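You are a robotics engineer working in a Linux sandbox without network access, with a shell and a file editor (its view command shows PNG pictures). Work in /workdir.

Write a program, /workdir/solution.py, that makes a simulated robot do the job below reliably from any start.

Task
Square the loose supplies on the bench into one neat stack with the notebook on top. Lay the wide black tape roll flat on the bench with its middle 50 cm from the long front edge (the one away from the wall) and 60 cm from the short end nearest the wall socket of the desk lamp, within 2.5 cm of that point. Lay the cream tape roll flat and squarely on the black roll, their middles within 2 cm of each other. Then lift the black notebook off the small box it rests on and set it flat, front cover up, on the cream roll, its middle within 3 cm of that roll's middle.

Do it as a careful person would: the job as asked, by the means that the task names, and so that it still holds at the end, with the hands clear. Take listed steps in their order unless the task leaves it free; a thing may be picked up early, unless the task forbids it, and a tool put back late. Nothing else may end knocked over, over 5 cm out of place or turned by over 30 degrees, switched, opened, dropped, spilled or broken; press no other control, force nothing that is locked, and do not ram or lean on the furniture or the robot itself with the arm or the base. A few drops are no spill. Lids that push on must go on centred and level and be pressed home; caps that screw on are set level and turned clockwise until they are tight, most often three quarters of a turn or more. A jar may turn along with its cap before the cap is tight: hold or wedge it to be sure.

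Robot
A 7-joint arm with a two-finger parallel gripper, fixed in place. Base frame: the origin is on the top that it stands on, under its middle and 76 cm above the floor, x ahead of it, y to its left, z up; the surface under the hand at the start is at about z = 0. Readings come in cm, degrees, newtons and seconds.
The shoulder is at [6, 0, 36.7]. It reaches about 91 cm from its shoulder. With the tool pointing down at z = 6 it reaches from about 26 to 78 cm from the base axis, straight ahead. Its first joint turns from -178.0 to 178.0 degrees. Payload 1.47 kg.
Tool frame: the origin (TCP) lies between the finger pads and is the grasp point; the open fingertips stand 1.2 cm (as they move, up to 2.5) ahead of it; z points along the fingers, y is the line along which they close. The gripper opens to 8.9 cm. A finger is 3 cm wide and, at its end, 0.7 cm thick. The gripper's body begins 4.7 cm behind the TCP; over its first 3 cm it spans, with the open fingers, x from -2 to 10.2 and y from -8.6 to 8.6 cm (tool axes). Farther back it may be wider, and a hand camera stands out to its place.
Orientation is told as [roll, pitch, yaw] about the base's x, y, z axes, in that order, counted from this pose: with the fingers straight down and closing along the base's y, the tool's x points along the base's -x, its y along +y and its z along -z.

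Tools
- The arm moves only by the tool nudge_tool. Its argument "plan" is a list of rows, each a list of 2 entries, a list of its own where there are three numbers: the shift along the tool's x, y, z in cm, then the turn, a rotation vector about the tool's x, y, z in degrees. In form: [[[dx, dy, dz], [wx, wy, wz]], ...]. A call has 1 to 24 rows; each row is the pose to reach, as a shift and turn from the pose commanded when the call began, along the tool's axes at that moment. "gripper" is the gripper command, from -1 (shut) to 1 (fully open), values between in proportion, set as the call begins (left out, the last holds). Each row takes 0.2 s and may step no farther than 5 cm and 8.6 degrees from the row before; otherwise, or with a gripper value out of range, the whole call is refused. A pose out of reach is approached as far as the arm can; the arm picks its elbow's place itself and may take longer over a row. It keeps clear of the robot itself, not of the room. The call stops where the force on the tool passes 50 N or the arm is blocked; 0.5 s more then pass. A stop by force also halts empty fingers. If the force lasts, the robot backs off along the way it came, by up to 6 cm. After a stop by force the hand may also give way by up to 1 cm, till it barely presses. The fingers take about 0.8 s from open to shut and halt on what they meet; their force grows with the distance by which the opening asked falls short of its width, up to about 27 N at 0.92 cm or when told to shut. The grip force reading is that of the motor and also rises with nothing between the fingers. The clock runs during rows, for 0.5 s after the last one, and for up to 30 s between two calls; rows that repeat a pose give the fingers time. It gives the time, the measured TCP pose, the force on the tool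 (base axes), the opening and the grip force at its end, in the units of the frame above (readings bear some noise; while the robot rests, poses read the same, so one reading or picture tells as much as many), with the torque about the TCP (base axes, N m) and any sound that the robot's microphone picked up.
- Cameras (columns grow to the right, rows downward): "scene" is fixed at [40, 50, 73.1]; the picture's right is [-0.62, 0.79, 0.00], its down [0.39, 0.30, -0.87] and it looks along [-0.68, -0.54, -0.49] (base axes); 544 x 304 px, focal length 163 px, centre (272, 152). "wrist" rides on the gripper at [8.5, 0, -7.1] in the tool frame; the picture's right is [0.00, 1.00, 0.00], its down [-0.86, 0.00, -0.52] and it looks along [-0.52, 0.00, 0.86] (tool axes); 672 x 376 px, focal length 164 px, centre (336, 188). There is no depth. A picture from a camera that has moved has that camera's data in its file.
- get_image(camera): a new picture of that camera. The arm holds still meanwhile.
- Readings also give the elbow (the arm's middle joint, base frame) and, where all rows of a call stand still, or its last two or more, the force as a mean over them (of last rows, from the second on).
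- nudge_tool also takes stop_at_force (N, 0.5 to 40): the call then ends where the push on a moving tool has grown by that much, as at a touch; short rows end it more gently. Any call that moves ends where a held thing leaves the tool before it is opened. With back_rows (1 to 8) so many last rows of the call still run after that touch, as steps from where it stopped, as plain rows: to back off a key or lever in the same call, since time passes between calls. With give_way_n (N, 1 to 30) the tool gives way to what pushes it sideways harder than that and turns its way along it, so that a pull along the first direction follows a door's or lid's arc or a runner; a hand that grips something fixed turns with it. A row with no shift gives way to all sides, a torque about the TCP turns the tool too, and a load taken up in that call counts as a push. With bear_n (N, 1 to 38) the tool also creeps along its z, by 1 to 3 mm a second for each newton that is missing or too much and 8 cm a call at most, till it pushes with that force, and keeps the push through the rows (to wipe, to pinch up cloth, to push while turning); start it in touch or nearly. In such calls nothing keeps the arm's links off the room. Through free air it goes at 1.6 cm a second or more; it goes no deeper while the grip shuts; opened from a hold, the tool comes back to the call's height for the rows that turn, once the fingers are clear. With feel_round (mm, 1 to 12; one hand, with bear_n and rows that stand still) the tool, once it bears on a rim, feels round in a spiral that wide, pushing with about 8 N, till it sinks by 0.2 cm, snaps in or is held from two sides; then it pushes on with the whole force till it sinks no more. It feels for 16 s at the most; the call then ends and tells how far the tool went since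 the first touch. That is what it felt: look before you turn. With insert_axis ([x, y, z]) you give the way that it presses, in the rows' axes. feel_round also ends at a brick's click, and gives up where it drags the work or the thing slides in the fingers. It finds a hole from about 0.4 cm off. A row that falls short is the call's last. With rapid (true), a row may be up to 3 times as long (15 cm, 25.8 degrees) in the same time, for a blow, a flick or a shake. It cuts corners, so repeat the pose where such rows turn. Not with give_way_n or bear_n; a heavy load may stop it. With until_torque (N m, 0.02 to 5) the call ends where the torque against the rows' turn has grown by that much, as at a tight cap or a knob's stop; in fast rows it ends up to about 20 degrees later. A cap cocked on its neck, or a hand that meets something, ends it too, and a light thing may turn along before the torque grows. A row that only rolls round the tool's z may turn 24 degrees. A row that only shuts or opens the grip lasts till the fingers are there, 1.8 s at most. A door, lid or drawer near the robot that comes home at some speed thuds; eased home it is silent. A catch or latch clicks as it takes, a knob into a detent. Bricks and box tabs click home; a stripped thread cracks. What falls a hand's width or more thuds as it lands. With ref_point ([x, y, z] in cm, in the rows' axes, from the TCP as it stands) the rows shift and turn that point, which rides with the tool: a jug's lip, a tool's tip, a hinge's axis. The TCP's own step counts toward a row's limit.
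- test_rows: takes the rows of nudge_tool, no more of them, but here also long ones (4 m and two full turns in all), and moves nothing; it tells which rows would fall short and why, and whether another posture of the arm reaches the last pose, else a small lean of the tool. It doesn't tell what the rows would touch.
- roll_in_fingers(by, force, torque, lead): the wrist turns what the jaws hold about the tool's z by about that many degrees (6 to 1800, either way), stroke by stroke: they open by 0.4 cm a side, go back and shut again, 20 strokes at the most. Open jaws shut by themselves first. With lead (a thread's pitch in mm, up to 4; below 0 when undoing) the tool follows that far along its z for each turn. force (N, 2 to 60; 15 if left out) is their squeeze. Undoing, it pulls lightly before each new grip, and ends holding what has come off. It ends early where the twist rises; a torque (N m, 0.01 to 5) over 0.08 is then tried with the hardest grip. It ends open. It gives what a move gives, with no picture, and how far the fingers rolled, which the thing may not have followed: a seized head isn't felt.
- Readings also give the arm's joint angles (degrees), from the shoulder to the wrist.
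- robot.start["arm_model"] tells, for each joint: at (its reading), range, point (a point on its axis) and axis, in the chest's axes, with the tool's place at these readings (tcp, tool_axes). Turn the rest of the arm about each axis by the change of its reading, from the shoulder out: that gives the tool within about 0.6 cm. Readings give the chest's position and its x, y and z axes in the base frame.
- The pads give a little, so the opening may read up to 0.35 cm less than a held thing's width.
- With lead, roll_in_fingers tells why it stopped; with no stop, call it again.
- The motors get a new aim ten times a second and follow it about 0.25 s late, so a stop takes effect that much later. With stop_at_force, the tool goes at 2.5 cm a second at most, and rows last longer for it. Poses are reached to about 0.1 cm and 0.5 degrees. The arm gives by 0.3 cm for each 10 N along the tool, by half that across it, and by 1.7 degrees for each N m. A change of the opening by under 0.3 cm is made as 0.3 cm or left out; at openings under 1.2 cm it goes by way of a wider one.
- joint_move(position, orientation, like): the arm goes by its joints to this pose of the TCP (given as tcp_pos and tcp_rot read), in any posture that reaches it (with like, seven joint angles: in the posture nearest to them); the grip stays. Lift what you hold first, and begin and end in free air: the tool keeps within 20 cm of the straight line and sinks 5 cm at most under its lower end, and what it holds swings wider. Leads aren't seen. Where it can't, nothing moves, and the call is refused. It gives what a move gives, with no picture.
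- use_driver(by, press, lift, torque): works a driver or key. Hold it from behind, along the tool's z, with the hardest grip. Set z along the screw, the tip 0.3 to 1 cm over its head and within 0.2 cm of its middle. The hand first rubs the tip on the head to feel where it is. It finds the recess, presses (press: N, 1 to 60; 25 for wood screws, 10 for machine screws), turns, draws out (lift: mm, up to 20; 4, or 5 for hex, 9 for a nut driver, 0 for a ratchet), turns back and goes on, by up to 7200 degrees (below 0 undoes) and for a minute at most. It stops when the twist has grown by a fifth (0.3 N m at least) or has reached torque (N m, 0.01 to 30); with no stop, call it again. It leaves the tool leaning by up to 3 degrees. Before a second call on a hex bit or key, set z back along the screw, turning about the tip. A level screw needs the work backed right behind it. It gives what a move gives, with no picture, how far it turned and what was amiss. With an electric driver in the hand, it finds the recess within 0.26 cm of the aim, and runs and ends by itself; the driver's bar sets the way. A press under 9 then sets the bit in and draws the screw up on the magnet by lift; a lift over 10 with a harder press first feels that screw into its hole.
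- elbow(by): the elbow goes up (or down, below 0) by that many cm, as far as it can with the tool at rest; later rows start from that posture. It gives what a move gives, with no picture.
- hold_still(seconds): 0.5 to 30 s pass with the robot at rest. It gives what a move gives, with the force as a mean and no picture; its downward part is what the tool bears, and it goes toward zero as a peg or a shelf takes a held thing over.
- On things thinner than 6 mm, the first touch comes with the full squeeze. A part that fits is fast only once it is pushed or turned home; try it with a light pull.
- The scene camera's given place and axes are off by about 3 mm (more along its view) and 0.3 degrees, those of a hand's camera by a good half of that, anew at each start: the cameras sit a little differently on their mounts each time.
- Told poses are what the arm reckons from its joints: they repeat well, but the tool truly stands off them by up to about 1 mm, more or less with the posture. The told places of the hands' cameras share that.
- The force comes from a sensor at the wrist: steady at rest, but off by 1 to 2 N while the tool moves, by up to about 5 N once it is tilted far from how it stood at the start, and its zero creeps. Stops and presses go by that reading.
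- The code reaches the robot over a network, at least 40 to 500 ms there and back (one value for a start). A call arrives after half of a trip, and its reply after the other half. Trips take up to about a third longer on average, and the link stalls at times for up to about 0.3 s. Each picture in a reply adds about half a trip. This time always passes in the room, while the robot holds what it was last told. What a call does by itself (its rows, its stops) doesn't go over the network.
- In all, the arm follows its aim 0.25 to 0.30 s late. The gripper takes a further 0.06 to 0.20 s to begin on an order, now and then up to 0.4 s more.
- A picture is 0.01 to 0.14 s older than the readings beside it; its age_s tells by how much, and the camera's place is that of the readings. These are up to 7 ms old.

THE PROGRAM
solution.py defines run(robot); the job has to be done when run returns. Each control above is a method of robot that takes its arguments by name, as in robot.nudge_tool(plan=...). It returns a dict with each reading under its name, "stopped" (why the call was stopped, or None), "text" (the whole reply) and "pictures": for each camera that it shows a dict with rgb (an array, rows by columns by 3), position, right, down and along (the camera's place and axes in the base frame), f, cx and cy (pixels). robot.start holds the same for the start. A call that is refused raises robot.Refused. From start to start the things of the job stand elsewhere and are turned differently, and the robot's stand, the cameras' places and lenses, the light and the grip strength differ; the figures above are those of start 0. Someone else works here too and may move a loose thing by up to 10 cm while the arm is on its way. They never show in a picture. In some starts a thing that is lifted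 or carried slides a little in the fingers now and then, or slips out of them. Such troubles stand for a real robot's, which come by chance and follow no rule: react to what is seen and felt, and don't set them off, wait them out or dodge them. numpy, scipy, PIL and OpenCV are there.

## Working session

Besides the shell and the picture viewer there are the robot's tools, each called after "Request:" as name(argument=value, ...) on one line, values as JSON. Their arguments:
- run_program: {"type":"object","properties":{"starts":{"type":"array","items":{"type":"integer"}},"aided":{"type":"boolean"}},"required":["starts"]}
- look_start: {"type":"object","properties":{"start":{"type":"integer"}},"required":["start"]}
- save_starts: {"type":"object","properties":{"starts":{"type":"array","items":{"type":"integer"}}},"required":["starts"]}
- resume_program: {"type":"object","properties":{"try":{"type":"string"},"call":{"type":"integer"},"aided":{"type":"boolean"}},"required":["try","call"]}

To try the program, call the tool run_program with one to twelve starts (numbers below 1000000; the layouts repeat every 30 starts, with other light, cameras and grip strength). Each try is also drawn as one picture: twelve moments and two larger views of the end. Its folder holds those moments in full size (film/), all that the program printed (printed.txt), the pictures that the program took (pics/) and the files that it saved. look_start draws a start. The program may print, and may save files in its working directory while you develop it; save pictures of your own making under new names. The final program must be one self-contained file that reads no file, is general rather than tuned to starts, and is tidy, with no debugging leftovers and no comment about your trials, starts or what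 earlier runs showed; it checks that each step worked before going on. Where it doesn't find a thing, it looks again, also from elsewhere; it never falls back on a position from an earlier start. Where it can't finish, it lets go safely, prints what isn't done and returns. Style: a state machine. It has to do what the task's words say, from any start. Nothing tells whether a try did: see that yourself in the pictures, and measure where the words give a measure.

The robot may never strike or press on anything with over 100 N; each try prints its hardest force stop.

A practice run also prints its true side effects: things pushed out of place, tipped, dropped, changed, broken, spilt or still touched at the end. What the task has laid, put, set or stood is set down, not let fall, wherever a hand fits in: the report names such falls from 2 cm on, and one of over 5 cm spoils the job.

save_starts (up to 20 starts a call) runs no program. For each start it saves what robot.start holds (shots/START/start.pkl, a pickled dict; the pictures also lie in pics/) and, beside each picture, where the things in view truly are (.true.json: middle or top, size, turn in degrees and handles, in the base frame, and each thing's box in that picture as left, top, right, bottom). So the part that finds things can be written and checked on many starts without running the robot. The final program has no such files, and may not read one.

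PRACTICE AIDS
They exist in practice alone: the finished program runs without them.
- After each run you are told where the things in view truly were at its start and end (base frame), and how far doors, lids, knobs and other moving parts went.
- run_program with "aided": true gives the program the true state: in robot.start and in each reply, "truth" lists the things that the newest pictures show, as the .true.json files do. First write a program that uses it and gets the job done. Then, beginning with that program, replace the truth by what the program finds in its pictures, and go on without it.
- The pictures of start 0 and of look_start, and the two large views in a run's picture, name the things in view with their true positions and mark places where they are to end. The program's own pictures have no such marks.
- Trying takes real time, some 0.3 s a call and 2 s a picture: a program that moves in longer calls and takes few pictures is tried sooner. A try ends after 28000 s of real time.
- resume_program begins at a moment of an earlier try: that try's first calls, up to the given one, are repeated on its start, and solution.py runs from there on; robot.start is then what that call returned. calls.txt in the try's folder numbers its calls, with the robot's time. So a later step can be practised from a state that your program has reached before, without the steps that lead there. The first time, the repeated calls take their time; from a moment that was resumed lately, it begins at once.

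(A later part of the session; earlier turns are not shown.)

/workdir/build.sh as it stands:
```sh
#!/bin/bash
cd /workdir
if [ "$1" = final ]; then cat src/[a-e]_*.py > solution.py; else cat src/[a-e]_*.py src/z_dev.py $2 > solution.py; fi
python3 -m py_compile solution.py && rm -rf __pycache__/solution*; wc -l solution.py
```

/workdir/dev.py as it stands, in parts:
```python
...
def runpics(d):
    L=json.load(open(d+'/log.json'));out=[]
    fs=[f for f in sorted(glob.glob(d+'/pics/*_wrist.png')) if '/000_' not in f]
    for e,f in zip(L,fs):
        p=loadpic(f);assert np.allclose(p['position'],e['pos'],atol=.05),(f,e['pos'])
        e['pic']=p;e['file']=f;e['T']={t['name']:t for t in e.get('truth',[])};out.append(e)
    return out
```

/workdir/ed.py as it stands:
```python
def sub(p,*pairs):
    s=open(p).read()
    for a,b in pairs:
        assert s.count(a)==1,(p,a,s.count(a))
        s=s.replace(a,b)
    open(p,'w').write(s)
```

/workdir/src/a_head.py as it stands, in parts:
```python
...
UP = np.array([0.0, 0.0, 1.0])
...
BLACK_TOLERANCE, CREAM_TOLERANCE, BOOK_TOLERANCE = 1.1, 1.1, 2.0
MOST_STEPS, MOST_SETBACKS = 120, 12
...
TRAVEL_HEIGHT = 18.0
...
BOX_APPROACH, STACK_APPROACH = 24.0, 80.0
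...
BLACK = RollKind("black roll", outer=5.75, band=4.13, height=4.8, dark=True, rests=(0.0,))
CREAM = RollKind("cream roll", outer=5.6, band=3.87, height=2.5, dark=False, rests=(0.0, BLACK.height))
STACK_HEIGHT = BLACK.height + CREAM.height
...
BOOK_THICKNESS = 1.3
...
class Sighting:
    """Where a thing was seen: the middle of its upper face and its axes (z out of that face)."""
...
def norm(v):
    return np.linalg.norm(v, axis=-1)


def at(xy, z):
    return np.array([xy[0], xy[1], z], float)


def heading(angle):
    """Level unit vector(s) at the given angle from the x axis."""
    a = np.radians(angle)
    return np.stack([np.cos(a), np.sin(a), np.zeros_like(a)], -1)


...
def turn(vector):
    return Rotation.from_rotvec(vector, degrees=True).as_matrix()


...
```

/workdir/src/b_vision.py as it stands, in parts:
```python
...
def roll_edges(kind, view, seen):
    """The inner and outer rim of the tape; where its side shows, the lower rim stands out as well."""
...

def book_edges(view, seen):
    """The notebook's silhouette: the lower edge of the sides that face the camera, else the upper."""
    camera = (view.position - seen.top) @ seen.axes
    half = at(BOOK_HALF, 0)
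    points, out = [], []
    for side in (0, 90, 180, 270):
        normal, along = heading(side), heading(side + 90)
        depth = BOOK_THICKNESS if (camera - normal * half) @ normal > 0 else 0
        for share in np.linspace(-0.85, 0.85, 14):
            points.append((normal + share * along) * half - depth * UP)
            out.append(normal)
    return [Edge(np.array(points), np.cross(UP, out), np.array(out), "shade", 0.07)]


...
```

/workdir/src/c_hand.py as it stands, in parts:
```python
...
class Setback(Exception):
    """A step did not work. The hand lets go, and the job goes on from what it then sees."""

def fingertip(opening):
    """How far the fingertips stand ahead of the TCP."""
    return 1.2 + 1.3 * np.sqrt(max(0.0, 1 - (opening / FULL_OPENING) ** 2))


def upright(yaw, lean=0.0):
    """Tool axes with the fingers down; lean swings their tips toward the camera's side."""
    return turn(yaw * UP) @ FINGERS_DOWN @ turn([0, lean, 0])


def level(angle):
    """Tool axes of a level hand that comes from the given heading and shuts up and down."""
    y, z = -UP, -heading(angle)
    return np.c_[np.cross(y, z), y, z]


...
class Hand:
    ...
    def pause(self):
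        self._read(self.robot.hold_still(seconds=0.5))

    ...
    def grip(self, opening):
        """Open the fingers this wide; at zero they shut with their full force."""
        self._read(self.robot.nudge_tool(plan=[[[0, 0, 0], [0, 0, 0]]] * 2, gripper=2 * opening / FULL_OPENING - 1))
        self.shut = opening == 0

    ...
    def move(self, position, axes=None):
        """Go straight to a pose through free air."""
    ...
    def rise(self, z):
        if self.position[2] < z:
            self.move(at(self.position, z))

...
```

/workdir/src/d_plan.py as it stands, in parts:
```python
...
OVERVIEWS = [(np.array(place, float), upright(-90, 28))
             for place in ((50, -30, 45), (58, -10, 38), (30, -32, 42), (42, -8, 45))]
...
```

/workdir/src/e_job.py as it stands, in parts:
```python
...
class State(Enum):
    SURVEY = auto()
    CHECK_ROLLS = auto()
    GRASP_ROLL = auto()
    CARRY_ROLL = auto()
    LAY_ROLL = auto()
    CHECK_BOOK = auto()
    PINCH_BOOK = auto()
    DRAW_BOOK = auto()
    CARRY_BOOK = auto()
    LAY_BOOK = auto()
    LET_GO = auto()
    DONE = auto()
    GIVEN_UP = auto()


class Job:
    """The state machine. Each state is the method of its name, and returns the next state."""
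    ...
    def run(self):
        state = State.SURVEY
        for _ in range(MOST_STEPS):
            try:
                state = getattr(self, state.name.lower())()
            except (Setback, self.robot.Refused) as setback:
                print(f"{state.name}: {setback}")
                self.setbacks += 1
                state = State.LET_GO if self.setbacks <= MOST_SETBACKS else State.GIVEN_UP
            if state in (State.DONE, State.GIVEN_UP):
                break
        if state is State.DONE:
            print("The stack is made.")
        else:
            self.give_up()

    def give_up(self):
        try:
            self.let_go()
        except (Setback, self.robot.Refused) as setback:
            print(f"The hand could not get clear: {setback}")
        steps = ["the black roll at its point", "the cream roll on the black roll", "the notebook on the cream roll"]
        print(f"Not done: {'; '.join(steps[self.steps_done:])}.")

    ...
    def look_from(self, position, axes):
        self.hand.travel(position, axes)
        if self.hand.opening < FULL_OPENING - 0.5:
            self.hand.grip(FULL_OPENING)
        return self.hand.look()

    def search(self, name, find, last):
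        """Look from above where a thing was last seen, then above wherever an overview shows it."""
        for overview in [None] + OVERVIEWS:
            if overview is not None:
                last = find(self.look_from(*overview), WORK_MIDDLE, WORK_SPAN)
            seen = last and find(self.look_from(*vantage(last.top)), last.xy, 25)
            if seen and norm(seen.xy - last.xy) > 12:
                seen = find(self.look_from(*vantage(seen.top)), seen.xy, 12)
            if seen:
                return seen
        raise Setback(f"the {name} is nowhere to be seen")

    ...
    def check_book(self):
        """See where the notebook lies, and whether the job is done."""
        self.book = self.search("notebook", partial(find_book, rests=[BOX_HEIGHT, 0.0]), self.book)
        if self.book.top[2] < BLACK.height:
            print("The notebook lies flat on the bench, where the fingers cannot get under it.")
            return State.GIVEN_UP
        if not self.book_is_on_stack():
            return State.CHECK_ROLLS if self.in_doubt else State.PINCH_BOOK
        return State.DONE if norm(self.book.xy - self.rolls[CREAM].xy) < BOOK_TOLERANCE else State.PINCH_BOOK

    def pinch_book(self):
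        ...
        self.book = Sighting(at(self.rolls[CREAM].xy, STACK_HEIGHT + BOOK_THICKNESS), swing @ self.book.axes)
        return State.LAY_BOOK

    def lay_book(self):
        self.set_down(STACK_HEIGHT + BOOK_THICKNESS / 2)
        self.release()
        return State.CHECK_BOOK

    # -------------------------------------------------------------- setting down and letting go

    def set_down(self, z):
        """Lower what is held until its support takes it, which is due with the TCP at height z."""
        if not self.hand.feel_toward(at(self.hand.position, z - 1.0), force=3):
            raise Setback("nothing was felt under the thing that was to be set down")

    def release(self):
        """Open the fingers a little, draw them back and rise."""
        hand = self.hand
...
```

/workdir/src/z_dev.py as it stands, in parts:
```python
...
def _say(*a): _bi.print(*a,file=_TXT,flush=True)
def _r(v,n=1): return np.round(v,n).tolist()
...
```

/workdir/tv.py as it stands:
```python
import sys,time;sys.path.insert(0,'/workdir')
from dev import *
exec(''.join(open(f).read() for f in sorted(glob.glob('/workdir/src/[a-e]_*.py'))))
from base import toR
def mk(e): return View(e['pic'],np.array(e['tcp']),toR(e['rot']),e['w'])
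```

Request:
run_program(starts=[77,78,79,80,81], aided=true)

```text
start 77: the program ran to its end; ended at 233 s after 125 calls; force stops 0; side effects: none; picture: runs/015_start77/film.png
truly, at the start (base frame, cm): duct tape middle [58.4, -7.6, 2.4], turned -124.0 degrees; lab bench top [-10.0, -27.5, 0.0], turned -90.0 degrees; masking tape middle [60.0, -40.0, 1.3], turned -90.0 degrees; notebook middle [10.0, -30.0, 7.4], turned -90.0 degrees
truly, at the end (base frame, cm): lab bench top [-10.0, -27.5, 0.0], turned -90.0 degrees; notebook middle [39.2, -34.6, 8.0], turned -33.0 degrees; lid middle [10.0, -30.0, 5.9], turned 0.0 degrees; spares box middle [10.0, -30.0, 3.0], turned 0.0 degrees
truly, parts that move: bench scale tare button slides from 0 (shut) to 2 (open) mm: -0 at the start, -0 to -0 on the way, -0 at the end; dial turns from 0 (shut) to 355 (open) degrees: 0 at the start, 0 to 0 on the way, 0 at the end
off [-2.3  2.2  0. ]
The stack is made.
22 steps 232.8 s goal [39.38, -35.1]

start 78: the program ran to its end; ended at 242 s after 135 calls; force stops 0; side effects: none; picture: runs/015_start78/film.png
truly, at the start (base frame, cm): duct tape middle [53.2, -12.3, 2.4], turned 77.0 degrees; lab bench top [-10.0, -27.5, 0.0], turned -90.0 degrees; masking tape middle [60.0, -40.0, 1.3], turned -90.0 degrees; notebook middle [10.0, -30.0, 7.4], turned -90.0 degrees
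truly, at the end (base frame, cm): lab bench top [-10.0, -27.5, 0.0], turned -90.0 degrees; notebook middle [39.7, -35.0, 8.0], turned -35.0 degrees; lid middle [10.0, -30.0, 5.9], turned 0.0 degrees; spares box middle [10.0, -30.0, 3.0], turned 0.0 degrees
truly, parts that move: dial turns from 0 (shut) to 355 (open) degrees: 0 at the start, 0 to 0 on the way, 0 at the end; bench scale tare button slides from 0 (shut) to 2 (open) mm: -0 at the start, -0 to -0 on the way, -0 at the end
off [1.  3.3 0. ]
The stack is made.
23 steps 241.5 s goal [40.21, -34.61]

start 79: the program ran to its end; ended at 244 s after 128 calls; force stops 0; side effects: none; picture: runs/015_start79/film.png
truly, at the start (base frame, cm): duct tape middle [55.0, -20.0, 2.4], turned -90.0 degrees; masking tape middle [56.9, -39.0, 1.3], turned 85.0 degrees; notebook middle [10.0, -30.0, 7.4], turned -90.0 degrees
truly, at the end (base frame, cm): notebook middle [39.7, -34.8, 8.0], turned -34.0 degrees; lid middle [10.0, -30.0, 5.9], turned 0.0 degrees; spares box middle [10.0, -30.0, 3.0], turned 0.0 degrees
truly, parts that move: bench scale tare button slides from 0 (shut) to 2 (open) mm: -0 at the start, -0 to -0 on the way, -0 at the end; dial turns from 0 (shut) to 355 (open) degrees: 0 at the start, 0 to 0 on the way, 0 at the end
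off [ 3.3 -0.2  0. ]
The stack is made.
22 steps 243.2 s goal [39.79, -34.99]

start 80: the program ran to its end; ended at 200 s after 127 calls; force stops 0; side effects: none; picture: runs/015_start80/film.png
truly, at the start (base frame, cm): duct tape middle [62.8, -17.1, 2.4], turned 43.0 degrees; masking tape middle [65.0, -40.0, 1.3], turned -90.0 degrees; notebook middle [15.0, -30.0, 7.4], turned -90.0 degrees; spares box middle [15.0, -30.0, 3.0], turned 0.0 degrees
truly, at the end (base frame, cm): duct tape middle [44.5, -35.2, 2.4], turned 42.0 degrees; notebook middle [44.0, -35.1, 8.0], turned -34.0 degrees; lid middle [15.0, -30.0, 5.9], turned 0.0 degrees; spares box middle [15.0, -30.0, 3.0], turned 0.0 degrees
truly, parts that move: dial turns from 0 (shut) to 355 (open) degrees: 0 at the start, 0 to 0 on the way, 0 at the end; bench scale tare button slides from 0 (shut) to 2 (open) mm: -0 at the start, -0 to -0 on the way, -0 at the end
off [1.9 2.  0. ]
The stack is made.
22 steps 199.7 s goal [44.57, -35.24]

start 81: the program ran to its end; ended at 213 s after 131 calls; force stops 0; side effects: none; picture: runs/015_start81/film.png
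truly, at the start (base frame, cm): duct tape middle [68.4, -26.1, 2.4], turned -11.0 degrees; lab bench top [0.0, -27.5, 0.0], turned -90.0 degrees; masking tape middle [70.0, -40.0, 1.3], turned -90.0 degrees; notebook middle [20.0, -30.0, 7.4], turned -90.0 degrees
truly, at the end (base frame, cm): lab bench top [0.0, -27.5, 0.0], turned -90.0 degrees; notebook middle [49.4, -34.9, 8.0], turned -34.0 degrees; lid middle [20.0, -30.0, 5.9], turned 0.0 degrees; spares box middle [20.0, -30.0, 3.0], turned 0.0 degrees
truly, parts that move: bench scale tare button slides from 0 (shut) to 2 (open) mm: -0 at the start, -0 to -0 on the way, -0 at the end; dial turns from 0 (shut) to 355 (open) degrees: 0 at the start, 0 to 0 on the way, 0 at the end
off [2.8 2.1 0. ]
The stack is made.
23 steps 212.8 s goal [49.74, -35.45]
```

```bash
cd /workdir && python3 judge.py 015
```

```text
015_start77 OK  0.5 0.3 0.2 lid0.0 0
015_start78 OK  0.5 0.1 0.6 lid0.0 maskmoved8#9 0
015_start79 OK  0.3 0.3 0.2 lid0.0 0
015_start80 OK  0.5 0.2 0.3 lid0.0 0
015_start81 OK  0.6 0.4 0.2 lid0.0 ductmoved10#4 0
```

View /workdir/runs/015_start79/film.png

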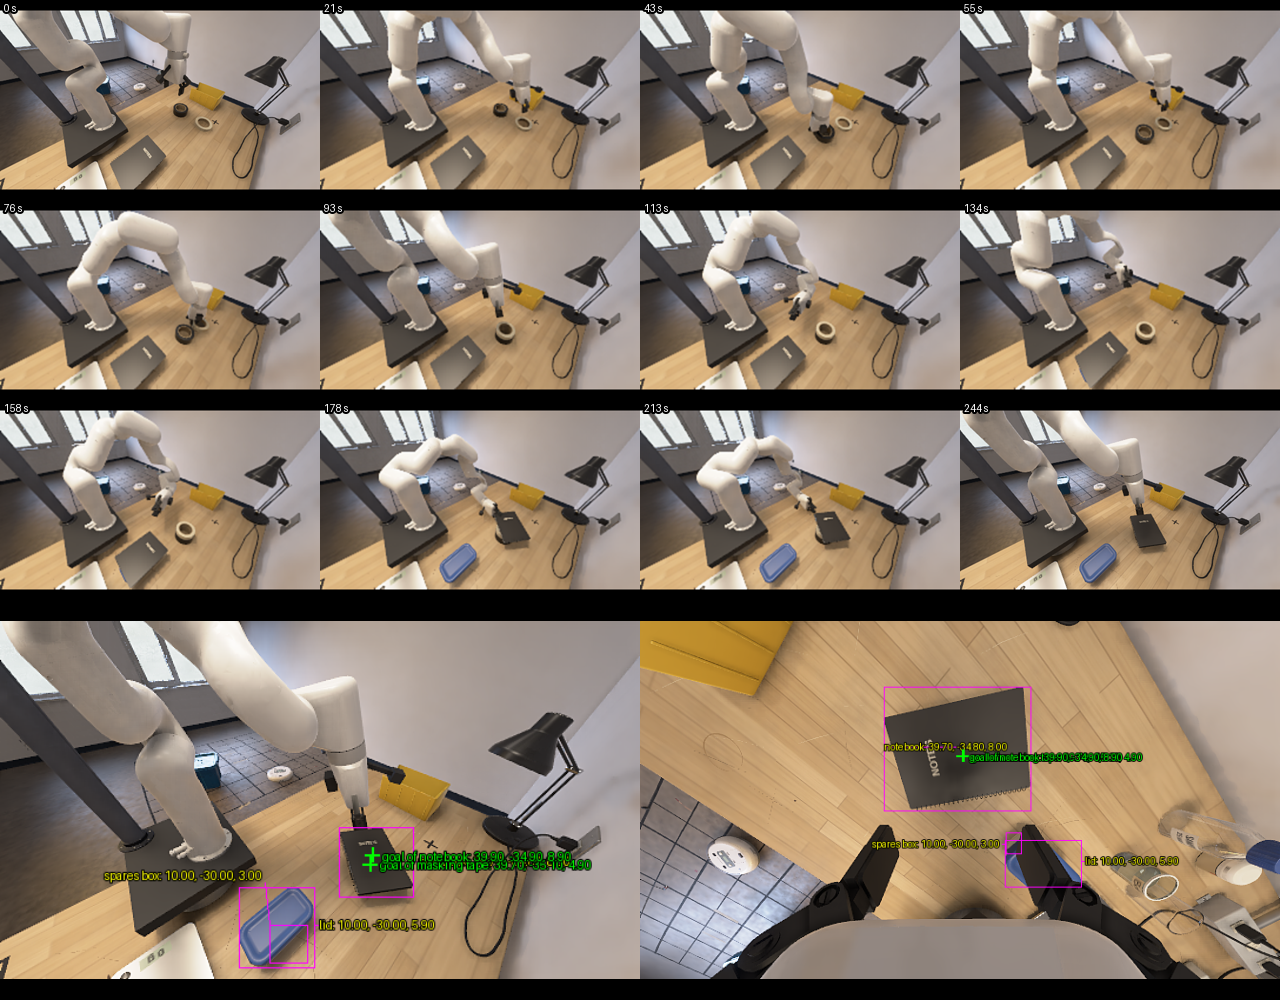

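```bash
cd /workdir && cat > src/x_fall.py <<'E'

_carry=Job.carry_book;_done=[]
def _off(self):
    if _done: return _carry(self)
    _done.append(1);rng=np.random.default_rng()
    hand=self.hand;f=rng.uniform(.15,.85);print('f',f)
    height=STACK_HEIGHT+BOOK_THICKNESS/2+2.5;swing=turn((STACK_APPROACH-self.pinch.angle)*UP)
    hand.rise(height);end=at(self.rolls[CREAM].xy+(swing@self.grasp.offset)[:2],height)
    hand.move(hand.position+f*(end-hand.position),level(self.pinch.angle+f*(STACK_APPROACH-self.pinch.angle)))
    hand.grip(6);hand.move(hand.position-6*hand.axes[:,2]);hand.pause()
    raise Setback('test drop')
Job.carry_book=_off
E
./build.sh dev src/x_fall.py
```

```text
1124 solution.py
```

Request:
run_program(starts=[82,83,84,85], aided=true)

```text
start 82: the program ran to its end; ended at 204 s after 111 calls; force stops 0; side effects: none; picture: runs/016_start82/film.png
truly, at the start (base frame, cm): duct tape middle [58.7, -12.8, 2.4], turned -142.0 degrees; masking tape middle [65.0, -40.0, 1.3], turned -90.0 degrees; notebook middle [15.0, -30.0, 7.4], turned -90.0 degrees
truly, at the end (base frame, cm): duct tape middle [45.1, -34.5, 2.4], turned -140.0 degrees; lab bench top [-5.0, -27.5, 0.0], turned -90.0 degrees; masking tape middle [45.1, -34.8, 6.1], turned -87.0 degrees; notebook middle [32.8, -22.1, 0.7], turned -84.0 degrees; lid middle [15.1, -30.0, 5.9], turned 1.0 degrees; spares box middle [15.1, -30.0, 3.0], turned 1.0 degrees; ballast pot middle [-3.0, -45.0, 4.3], turned 180.0 degrees
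truly, parts that move: dial turns from 0 (shut) to 355 (open) degrees: 0 at the start, 0 to 0 on the way, 0 at the end; bench scale tare button slides from 0 (shut) to 2 (open) mm: -0 at the start, -0 to -0 on the way, -0 at the end
f 0.17234793588917713
CARRY_BOOK: test drop
The notebook lies flat on the bench, where the fingers cannot get under it.
Not done: the notebook on the cream roll.
19 steps 204.1 s goal [45.18, -34.45]

start 83: the program ran to its end; ended at 555 s after 296 calls; force stops 0; side effects: notebook doesn't lie flat; picture: runs/016_start83/film.png
truly, at the start (base frame, cm): duct tape middle [62.8, -14.2, 2.4], turned -17.0 degrees; lab bench top [-5.0, -27.5, 0.0], turned -90.0 degrees; masking tape middle [65.0, -40.0, 1.3], turned -90.0 degrees; notebook middle [15.0, -30.0, 7.4], turned -90.0 degrees; cap middle [-2.0, -59.0, 12.9], turned 180.0 degrees; ballast pot middle [-3.0, -45.0, 4.3], turned 180.0 degrees; lab bottle middle [-2.0, -59.0, 6.8], turned 180.0 degrees; lab beaker middle [-13.5, -44.0, 4.8], turned 180.0 degrees; bench scale middle [-9.0, -24.0, 0.9], turned 180.0 degrees
truly, at the end (base frame, cm): duct tape middle [45.1, -35.4, 2.4], turned -16.0 degrees; lab bench top [-5.0, -27.5, 0.0], turned -90.0 degrees; masking tape middle [44.9, -35.3, 6.1], turned -90.0 degrees; notebook middle [26.8, -36.3, 4.5], turned -51.0 degrees; charger start key middle [-33.8, -20.7, 4.1], slid to -0.0 (shut 0.0, open 0.2); pack charger middle [-30.0, -23.5, 2.0], turned 180.0 degrees; battery pack middle [-42.0, -22.5, 3.1], turned 178.0 degrees; battery pack middle [-41.2, -29.0, 3.1], turned -175.0 degrees; battery pack middle [-41.5, -16.0, 3.1], turned 171.0 degrees; battery pack middle [-41.8, -35.5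, 3.1], turned -168.0 degrees; bench scale tare button middle [-14.5, -15.4, 1.9], slid to -0.0 (shut 0.0, open 0.2); charger cord middle [-29.9, -44.2, 3.8]; bench scale middle [-9.0, -24.0, 0.9], turned 180.0 degrees; propeller guard middle [-60.5, -32.2, 11.1], turned to -0.0 degrees (shut 0.0, open 105.0); lab beaker middle [-13.5, -44.0, 4.8], turned 180.0 degrees; motor shaft middle [-60.5, -33.0, 6.9], turned to -0.0 degrees (shut 0.0, open 360.0)
truly, parts that move: dial turns from 0 (shut) to 355 (open) degrees: 0 at the start, 0 to 0 on the way, 0 at the end; bench scale tare button slides from 0 (shut) to 2 (open) mm: -0 at the start, -0 to -0 on the way, -0 at the end; charger start key slides from 0 (shut) to 2 (open) mm: -0 at the start, -0 to -0 on the way, -0 at the end; propeller guard turns from 0 (shut) to 105 (open) degrees: -0 at the start, -0 to -0 on the way, -0 at the end; motor shaft turns from 0 (shut) to 360 (open) degrees: -0 at the start, -0 to -0 on the way, -0 at the end
f 0.2581176473166596
CARRY_BOOK: test drop
CHECK_BOOK: the notebook is nowhere to be seen
CHECK_BOOK: the notebook is nowhere to be seen
CHECK_BOOK: the notebook is nowhere to be seen
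CHECK_BOOK: the notebook is nowhere to be seen
CHECK_BOOK: the notebook is nowhere to be seen
CHECK_BOOK: the notebook is nowhere to be seen
CHECK_BOOK: the notebook is nowhere to be seen
The notebook lies flat on the bench, where the fingers cannot get under it.
Not done: the notebook on the cream roll.
35 steps 555.1 s goal [45.16, -35.39]

start 84: the program ran to its end; ended at 215 s after 124 calls; force stops 0; side effects: none; picture: runs/016_start84/film.png
truly, at the start (base frame, cm): duct tape middle [60.7, -23.7, 2.4], turned -140.0 degrees; lab bench top [-5.0, -27.5, 0.0], turned -90.0 degrees; masking tape middle [65.0, -40.0, 1.3], turned -90.0 degrees; notebook middle [15.0, -30.0, 7.4], turned -90.0 degrees
truly, at the end (base frame, cm): duct tape middle [44.5, -34.8, 2.4], turned -140.0 degrees; lab bench top [-5.0, -27.5, 0.0], turned -90.0 degrees; masking tape middle [45.2, -35.3, 6.1], turned -92.0 degrees; notebook middle [37.2, -22.7, 0.7], turned -62.0 degrees; lid middle [15.1, -30.0, 5.9], turned 1.0 degrees; spares box middle [15.1, -30.0, 3.0], turned 1.0 degrees
truly, parts that move: bench scale tare button slides from 0 (shut) to 2 (open) mm: -0 at the start, -0 to -0 on the way, -0 at the end; dial turns from 0 (shut) to 355 (open) degrees: 0 at the start, 0 to 0 on the way, 0 at the end
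GRASP_ROLL: the fingers met something on their way down to the cream roll
f 0.5456449825700823
CARRY_BOOK: test drop
The notebook lies flat on the bench, where the fingers cannot get under it.
Not done: the notebook on the cream roll.
22 steps 214.8 s goal [44.66, -34.76]

start 85: the program ran to its end; ended at 747 s after 377 calls; force stops 0; side effects: notebook doesn't lie flat; picture: runs/016_start85/film.png
truly, at the start (base frame, cm): duct tape middle [57.8, -13.8, 2.4], turned 17.0 degrees; lab bench top [-10.0, -27.5, 0.0], turned -90.0 degrees; masking tape middle [60.0, -40.0, 1.3], turned -90.0 degrees; notebook middle [10.0, -30.0, 7.4], turned -90.0 degrees
truly, at the end (base frame, cm): duct tape middle [39.6, -34.9, 2.4], turned 15.0 degrees; lab bench top [-10.0, -27.5, 0.0], turned -90.0 degrees; masking tape middle [39.6, -34.8, 6.1], turned -91.0 degrees; notebook middle [21.6, -36.7, 4.4], turned -44.0 degrees; lid middle [10.0, -30.0, 5.9], turned 1.0 degrees; ballast pot middle [-8.0, -45.0, 4.3], turned 180.0 degrees; lab bottle middle [-7.0, -59.0, 6.8], turned 180.0 degrees; bench scale middle [-14.0, -24.0, 0.9], turned 180.0 degrees; lab beaker middle [-18.5, -44.0, 4.8], turned 180.0 degrees
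truly, parts that move: desk lamp switch slides from 0 (shut) to 2 (open) mm: -0 at the start, -0 to -0 on the way, -0 at the end; bench scale tare button slides from 0 (shut) to 2 (open) mm: -0 at the start, -0 to -0 on the way, -0 at the end; dial turns from 0 (shut) to 355 (open) degrees: 0 at the start, 0 to 0 on the way, 0 at the end; charger start key slides from 0 (shut) to 2 (open) mm: -0 at the start, -0 to -0 on the way, -0 at the end
f 0.3231560440030602
CARRY_BOOK: test drop
CHECK_BOOK: the notebook is nowhere to be seen
CHECK_BOOK: the notebook is nowhere to be seen
CHECK_BOOK: the notebook is nowhere to be seen
CHECK_BOOK: the notebook is nowhere to be seen
CHECK_BOOK: the notebook is nowhere to be seen
CHECK_BOOK: the notebook is nowhere to be seen
CHECK_BOOK: the notebook is nowhere to be seen
CHECK_BOOK: the notebook is nowhere to be seen
CHECK_BOOK: the notebook is nowhere to be seen
CHECK_BOOK: the notebook is nowhere to be seen
CHECK_BOOK: the notebook is nowhere to be seen
CHECK_BOOK: the notebook is nowhere to be seen
Not done: the notebook on the cream roll.
41 steps 746.9 s goal [39.34, -34.94]
```

```bash
cd /workdir && python3 - <<'E'
from ed import sub
sub('src/c_hand.py',('''def fingertip(opening):''','''class Impasse(Exception):
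    """The job cannot be finished."""


def fingertip(opening):'''))
sub('src/b_vision.py',('''def book_edges(view, seen):''','''def foot_edges(view, seen):
    """What shows of the black roll from the side when things lie on it: its lower rim."""
    return roll_edges(BLACK, view, seen)[2:]


def book_edges(view, seen):'''))
sub('src/e_job.py',
('''    LET_GO = auto()
    DONE = auto()
    GIVEN_UP = auto()
''','''    CHECK_STACK = auto()
    LET_GO = auto()
    DONE = auto()
'''),
('''        state = State.SURVEY
        for _ in range(MOST_STEPS):
            try:
                state = getattr(self, state.name.lower())()
            except (Setback, self.robot.Refused) as setback:
                print(f"{state.name}: {setback}")
                self.setbacks += 1
                state = State.LET_GO if self.setbacks <= MOST_SETBACKS else State.GIVEN_UP
            if state in (State.DONE, State.GIVEN_UP):
                break
        if state is State.DONE:
            print("The stack is made.")
        else:
            self.give_up()

    def give_up(self):
''','''        state, steps = State.SURVEY, 0
        while state is not State.DONE:
            steps += 1
            if steps > MOST_STEPS or self.setbacks > MOST_SETBACKS:
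                return self.give_up("too many tries have failed")
            try:
                state = getattr(self, state.name.lower())()
            except (Setback, self.robot.Refused) as setback:
                print(f"{state.name}: {setback}")
                self.setbacks += 1
                state = State.LET_GO
            except Impasse as impasse:
                return self.give_up(impasse)
        print("The stack is made.")

    def give_up(self, reason):
'''),
('''        print(f"Not done: {'; '.join(steps[self.steps_done:])}.")''','''        print(f"Not done, since {reason}: {'; '.join(steps[self.steps_done:])}.")'''),
('for overview in [None] + OVERVIEWS:','for overview in [None] + 2 * OVERVIEWS:'),
('raise Setback(f"the {name} is nowhere to be seen")','raise Impasse(f"the {name} was not found lying as it can be taken")'),
('''            print("The notebook lies flat on the bench, where the fingers cannot get under it.")
            return State.GIVEN_UP
''','''            raise Impasse("the notebook lies on the bench, where the fingers cannot get under it")
'''),
('''        return State.DONE if norm(self.book.xy - self.rolls[CREAM].xy) < BOOK_TOLERANCE else State.PINCH_BOOK
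''','''        return State.CHECK_STACK if norm(self.book.xy - self.rolls[CREAM].xy) < BOOK_TOLERANCE else State.PINCH_BOOK
'''),
('"""See where the notebook lies, and whether the job is done."""','"""See where the notebook lies, and choose what to do next."""'),
('''    # -------------------------------------------------------------- setting down and letting go
''','''    def check_stack(self):
        """See from the side that the stack still stands at its point, as the notebook hides it from above."""
        for angle in (90, 65, 40):
            view = self.look_from(at(self.goal, TRAVEL_HEIGHT) + 24 * heading(angle), upright(angle - 180, -15))
            foot = fit_outline(view, foot_edges, Sighting(at(self.goal, BLACK.height)), (2, 2, 0, 0, 0, 0))
            if foot.quality > 0.6 and norm(foot.xy - self.goal) < 2 * BLACK_TOLERANCE:
                return State.DONE
        self.steps_done = 0
        raise Impasse("the black roll no longer shows at its point under the notebook")

    # -------------------------------------------------------------- setting down and letting go
'''))
E
cat >> src/z_dev.py <<'E'
_fo=fit_outline
def fit_outline(view,outline,guess,slack):
    s=_fo(view,outline,guess,slack)
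    if outline is foot_edges: _say('     foot',_r(s.top,2),_r(s.quality,2))
    return s
E
./build.sh dev
```

```text
1135 solution.py
```

Request:
run_program(starts=[86,87,88,89,90,91,101,103], aided=true)

```text
start 86: the program ran to its end; ended at 173 s after 107 calls; force stops 0; side effects: none; picture: runs/017_start86/film.png
truly, at the start (base frame, cm): duct tape middle [63.2, -22.7, 2.4], turned 28.0 degrees; lab bench top [-5.0, -27.5, 0.0], turned -90.0 degrees; masking tape middle [65.0, -40.0, 1.3], turned -90.0 degrees; notebook middle [15.0, -30.0, 7.4], turned -90.0 degrees
truly, at the end (base frame, cm): duct tape middle [45.3, -34.6, 2.4], turned 31.0 degrees; lab bench top [-5.0, -27.5, 0.0], turned -90.0 degrees; notebook middle [45.1, -35.4, 8.0], turned -33.0 degrees; lid middle [15.0, -30.0, 5.9], turned 0.0 degrees; spares box middle [15.0, -30.0, 3.0], turned 0.0 degrees
truly, parts that move: dial turns from 0 (shut) to 355 (open) degrees: 0 at the start, 0 to 0 on the way, 0 at the end; bench scale tare button slides from 0 (shut) to 2 (open) mm: -0 at the start, -0 to -0 on the way, -0 at the end
The stack is made.
19 steps 172.7 s goal [45.44, -34.63]

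start 87: the program ran to its end; ended at 167 s after 104 calls; force stops 0; side effects: none; picture: runs/017_start87/film.png
truly, at the start (base frame, cm): duct tape middle [60.4, -11.1, 2.4], turned -10.0 degrees; lab bench top [-5.0, -27.5, 0.0], turned -90.0 degrees; masking tape middle [65.0, -40.0, 1.3], turned -90.0 degrees; notebook middle [15.0, -30.0, 7.4], turned -90.0 degrees
truly, at the end (base frame, cm): duct tape middle [45.3, -34.3, 2.4], turned -7.0 degrees; lab bench top [-5.0, -27.5, 0.0], turned -90.0 degrees; notebook middle [45.2, -34.5, 8.0], turned -34.0 degrees; lid middle [15.0, -30.0, 5.9], turned 0.0 degrees; spares box middle [15.0, -30.0, 3.0], turned 0.0 degrees
truly, parts that move: desk lamp switch slides from 0 (shut) to 2 (open) mm: -0 at the start, -0 to -0 on the way, -0 at the end; dial turns from 0 (shut) to 355 (open) degrees: 0 at the start, 0 to 0 on the way, 0 at the end; bench scale tare button slides from 0 (shut) to 2 (open) mm: -0 at the start, -0 to -0 on the way, -0 at the end
The stack is made.
19 steps 167.1 s goal [45.4, -34.38]

start 88: the program ran to its end; ended at 163 s after 104 calls; force stops 0; side effects: none; picture: runs/017_start88/film.png
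truly, at the start (base frame, cm): duct tape middle [61.0, -13.7, 2.4], turned 99.0 degrees; masking tape middle [65.0, -40.0, 1.3], turned -90.0 degrees; notebook middle [15.0, -30.0, 7.4], turned -90.0 degrees; spares box middle [15.0, -30.0, 3.0], turned 0.0 degrees; cap middle [-2.0, -59.0, 12.9], turned 180.0 degrees; ballast pot middle [-3.0, -45.0, 4.3], turned 180.0 degrees; lab bottle middle [-2.0, -59.0, 6.8], turned 180.0 degrees; bench scale middle [-9.0, -24.0, 0.9], turned -180.0 degrees
truly, at the end (base frame, cm): duct tape middle [44.8, -34.5, 2.4], turned 101.0 degrees; lab bench top [-5.0, -27.5, 0.0], turned -90.0 degrees; notebook middle [44.4, -34.5, 8.0], turned -35.0 degrees; lid middle [15.0, -30.0, 5.9], turned 0.0 degrees; spares box middle [15.0, -30.0, 3.0], turned 0.0 degrees
truly, parts that move: dial turns from 0 (shut) to 355 (open) degrees: 0 at the start, 0 to 0 on the way, 0 at the end; bench scale tare button slides from 0 (shut) to 2 (open) mm: -0 at the start, -0 to -0 on the way, -0 at the end
The stack is made.
19 steps 163.4 s goal [44.99, -34.55]

start 89: the program ran to its end; ended at 184 s after 104 calls; force stops 0; side effects: none; picture: runs/017_start89/film.png
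truly, at the start (base frame, cm): duct tape middle [65.9, -16.9, 2.4], turned 70.0 degrees; lab bench top [0.0, -27.5, 0.0], turned -90.0 degrees; masking tape middle [70.0, -40.0, 1.3], turned -90.0 degrees; notebook middle [20.0, -30.0, 7.4], turned -90.0 degrees; spares box middle [20.0, -30.0, 3.0], turned 0.0 degrees
truly, at the end (base frame, cm): duct tape middle [50.0, -35.4, 2.4], turned 68.0 degrees; lab bench top [0.0, -27.5, 0.0], turned -90.0 degrees; notebook middle [49.2, -35.2, 8.0], turned -34.0 degrees; lid middle [20.0, -30.0, 5.9], turned 0.0 degrees; spares box middle [20.0, -30.0, 3.0], turned 0.0 degrees
truly, parts that move: dial turns from 0 (shut) to 355 (open) degrees: 0 at the start, 0 to 0 on the way, 0 at the end; bench scale tare button slides from 0 (shut) to 2 (open) mm: -0 at the start, -0 to -0 on the way, -0 at the end
The stack is made.
19 steps 183.3 s goal [50.09, -35.27]

start 90: the program ran to its end; ended at 196 s after 105 calls; force stops 0; side effects: none; picture: runs/017_start90/film.png
truly, at the start (base frame, cm): duct tape middle [56.2, -23.1, 2.4], turned 88.0 degrees; lab bench top [-10.0, -27.5, 0.0], turned -90.0 degrees; masking tape middle [60.0, -40.0, 1.3], turned -90.0 degrees; notebook middle [10.0, -30.0, 7.4], turned -90.0 degrees
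truly, at the end (base frame, cm): duct tape middle [39.6, -35.0, 2.4], turned 90.0 degrees; lab bench top [-10.0, -27.5, 0.0], turned -90.0 degrees; masking tape middle [39.6, -34.7, 6.1], turned -88.0 degrees; notebook middle [40.3, -34.8, 8.0], turned -33.0 degrees; lid middle [10.0, -30.0, 5.9], turned 0.0 degrees; spares box middle [10.0, -30.0, 3.0], turned 0.0 degrees
truly, parts that move: dial turns from 0 (shut) to 355 (open) degrees: 0 at the start, 0 to 0 on the way, 0 at the end; bench scale tare button slides from 0 (shut) to 2 (open) mm: -0 at the start, -0 to -0 on the way, -0 at the end
The stack is made.
19 steps 195.3 s goal [39.71, -34.92]

start 91: the program ran to its end; ended at 186 s after 104 calls; force stops 0; side effects: none; picture: runs/017_start91/film.png
truly, at the start (base frame, cm): duct tape middle [48.3, -25.7, 2.4], turned -96.0 degrees; lab bench top [-15.0, -27.5, 0.0], turned -90.0 degrees; masking tape middle [55.0, -40.0, 1.3], turned -90.0 degrees; notebook middle [5.0, -30.0, 7.4], turned -90.0 degrees
truly, at the end (base frame, cm): duct tape middle [35.1, -34.7, 2.4], turned -96.0 degrees; lab bench top [-15.0, -27.5, 0.0], turned -90.0 degrees; notebook middle [34.9, -34.4, 8.0], turned -33.0 degrees; lid middle [5.0, -30.0, 5.9], turned 0.0 degrees; spares box middle [5.0, -30.0, 3.0], turned 0.0 degrees
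truly, parts that move: dial turns from 0 (shut) to 355 (open) degrees: 0 at the start, 0 to 0 on the way, 0 at the end; bench scale tare button slides from 0 (shut) to 2 (open) mm: -0 at the start, -0 to -0 on the way, -0 at the end
The stack is made.
19 steps 185.5 s goal [35.26, -34.85]

start 101: the program ran to its end; ended at 172 s after 107 calls; force stops 0; side effects: none; picture: runs/017_start101/film.png
truly, at the start (base frame, cm): duct tape middle [66.5, -8.5, 2.4], turned -148.0 degrees; lab bench top [0.0, -27.5, 0.0], turned -90.0 degrees; masking tape middle [70.0, -40.0, 1.3], turned -90.0 degrees; notebook middle [20.0, -30.0, 7.4], turned -90.0 degrees; spares box middle [20.0, -30.0, 3.0], turned 0.0 degrees; ballast pot middle [2.0, -45.0, 4.3], turned 180.0 degrees; cap middle [3.0, -59.0, 12.9], turned 180.0 degrees; lab bottle middle [3.0, -59.0, 6.8], turned 180.0 degrees
truly, at the end (base frame, cm): duct tape middle [50.0, -35.0, 2.4], turned -148.0 degrees; lab bench top [0.0, -27.5, 0.0], turned -90.0 degrees; notebook middle [50.0, -34.9, 8.0], turned -34.0 degrees; lid middle [20.0, -30.0, 5.9], turned 0.0 degrees; spares box middle [20.0, -30.0, 3.0], turned 0.0 degrees
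truly, parts that move: dial turns from 0 (shut) to 355 (open) degrees: 0 at the start, 0 to 0 on the way, 0 at the end; bench scale tare button slides from 0 (shut) to 2 (open) mm: -0 at the start, -0 to -0 on the way, -0 at the end
The stack is made.
19 steps 172.0 s goal [50.28, -34.89]

start 103: the program ran to its end; ended at 158 s after 106 calls; force stops 0; side effects: none; picture: runs/017_start103/film.png
truly, at the start (base frame, cm): duct tape middle [61.3, -14.8, 2.4], turned 75.0 degrees; lab bench top [-5.0, -27.5, 0.0], turned -90.0 degrees; masking tape middle [65.0, -40.0, 1.3], turned -90.0 degrees; notebook middle [15.0, -30.0, 7.4], turned -90.0 degrees
truly, at the end (base frame, cm): duct tape middle [44.9, -35.3, 2.4], turned 74.0 degrees; lab bench top [-5.0, -27.5, 0.0], turned -90.0 degrees; notebook middle [43.8, -34.9, 8.0], turned -34.0 degrees; lid middle [15.0, -30.0, 5.9], turned 0.0 degrees; spares box middle [15.0, -30.0, 3.0], turned 0.0 degrees
truly, parts that move: desk lamp switch slides from 0 (shut) to 2 (open) mm: -0 at the start, -0 to -0 on the way, -0 at the end; dial turns from 0 (shut) to 355 (open) degrees: 0 at the start, 0 to 0 on the way, 0 at the end; bench scale tare button slides from 0 (shut) to 2 (open) mm: -0 at the start, -0 to -0 on the way, -0 at the end
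The stack is made.
19 steps 157.9 s goal [45.06, -35.4]
```

```bash
cd /workdir && python3 judge.py 017; grep -h foot runs/017*/trace.txt; tail -8 runs/017_start91/trace.txt | cut -c1-170; python3 - <<'E'
from tv import *
ims=[runpics('runs/017_start'+s)[-1]['pic']['rgb'] for s in ('86','91')]
Image.fromarray(np.hstack(ims)).save('pics/o1.png')
E
```

```text
017_start86 OK  0.5 0.1 0.7 lid0.0 0
017_start87 OK  0.8 0.0 0.2 lid0.0 0
017_start88 OK  0.5 0.1 0.3 lid0.0 0
017_start89 OK  0.4 0.1 0.7 lid0.0 0
017_start90 OK  0.4 0.3 0.7 lid0.0 0
017_start91 OK  0.3 0.3 0.1 lid0.0 0
017_start101 OK  0.0 0.1 0.1 lid0.0 0
017_start103 OK  0.3 0.3 0.9 lid0.0 0
     foot [50.04, -35.07, 4.8] 1.0
     foot [45.08, -35.54, 4.8] 1.0
     foot [45.38, -34.63, 4.8] 1.0
     foot [45.5, -33.98, 4.8] 1.0
     foot [44.96, -34.63, 4.8] 1.0
     foot [50.28, -35.55, 4.8] 1.0
     foot [39.33, -35.24, 4.8] 1.0
     foot [35.24, -34.88, 4.8] 1.0
  100 nudge  178.3 [30.8, -29.4, 25.5] [0.0, 15.0, 130.0] F [-0.2, 0.2, -0.3] T [-0.05, -0.03, -0.01] w 2.97 q -24 -22 -27 154 -19 31 14  
  101 nudge  180.1 [30.9, -29.4, 25.5] [0.0, 15.0, 130.0] F [-0.3, 0.0, -0.4] T [-0.02, -0.07, 0.0] w 8.84 q -24 -22 -27 154 -19 32 14  
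  102 pic#18 B[35.1, -34.7, 2.4]y-96t0 C[35.0, -34.4, 6.1]y-90t0 N[34.9, -34.4, 8.0]y-33t0 L[5.0, -30.0, 5.9]y0t0
     find_book  ([35.11, -34.37, 8.53], 'yaw', 56.4, 'tilt', 0.0, 'q', 1.0)
CHECK_STACK
  103 nudge  185.5 [35.3, -10.8, 18.1] [0.0, -15.0, -90.0] F [-0.2, 0.1, 0.0] T [-0.04, -0.04, 0.0] w 8.84 q 10 -18 -26 161 -38 37 -74  
  104 pic#19 B[35.1, -34.7, 2.4]y-96t0 C[35.0, -34.4, 6.1]y-90t0 N[34.9, -34.4, 8.0]y-33t0 L[5.0, -30.0, 5.9]y0t0
     foot [35.24, -34.88, 4.8] 1.0
```

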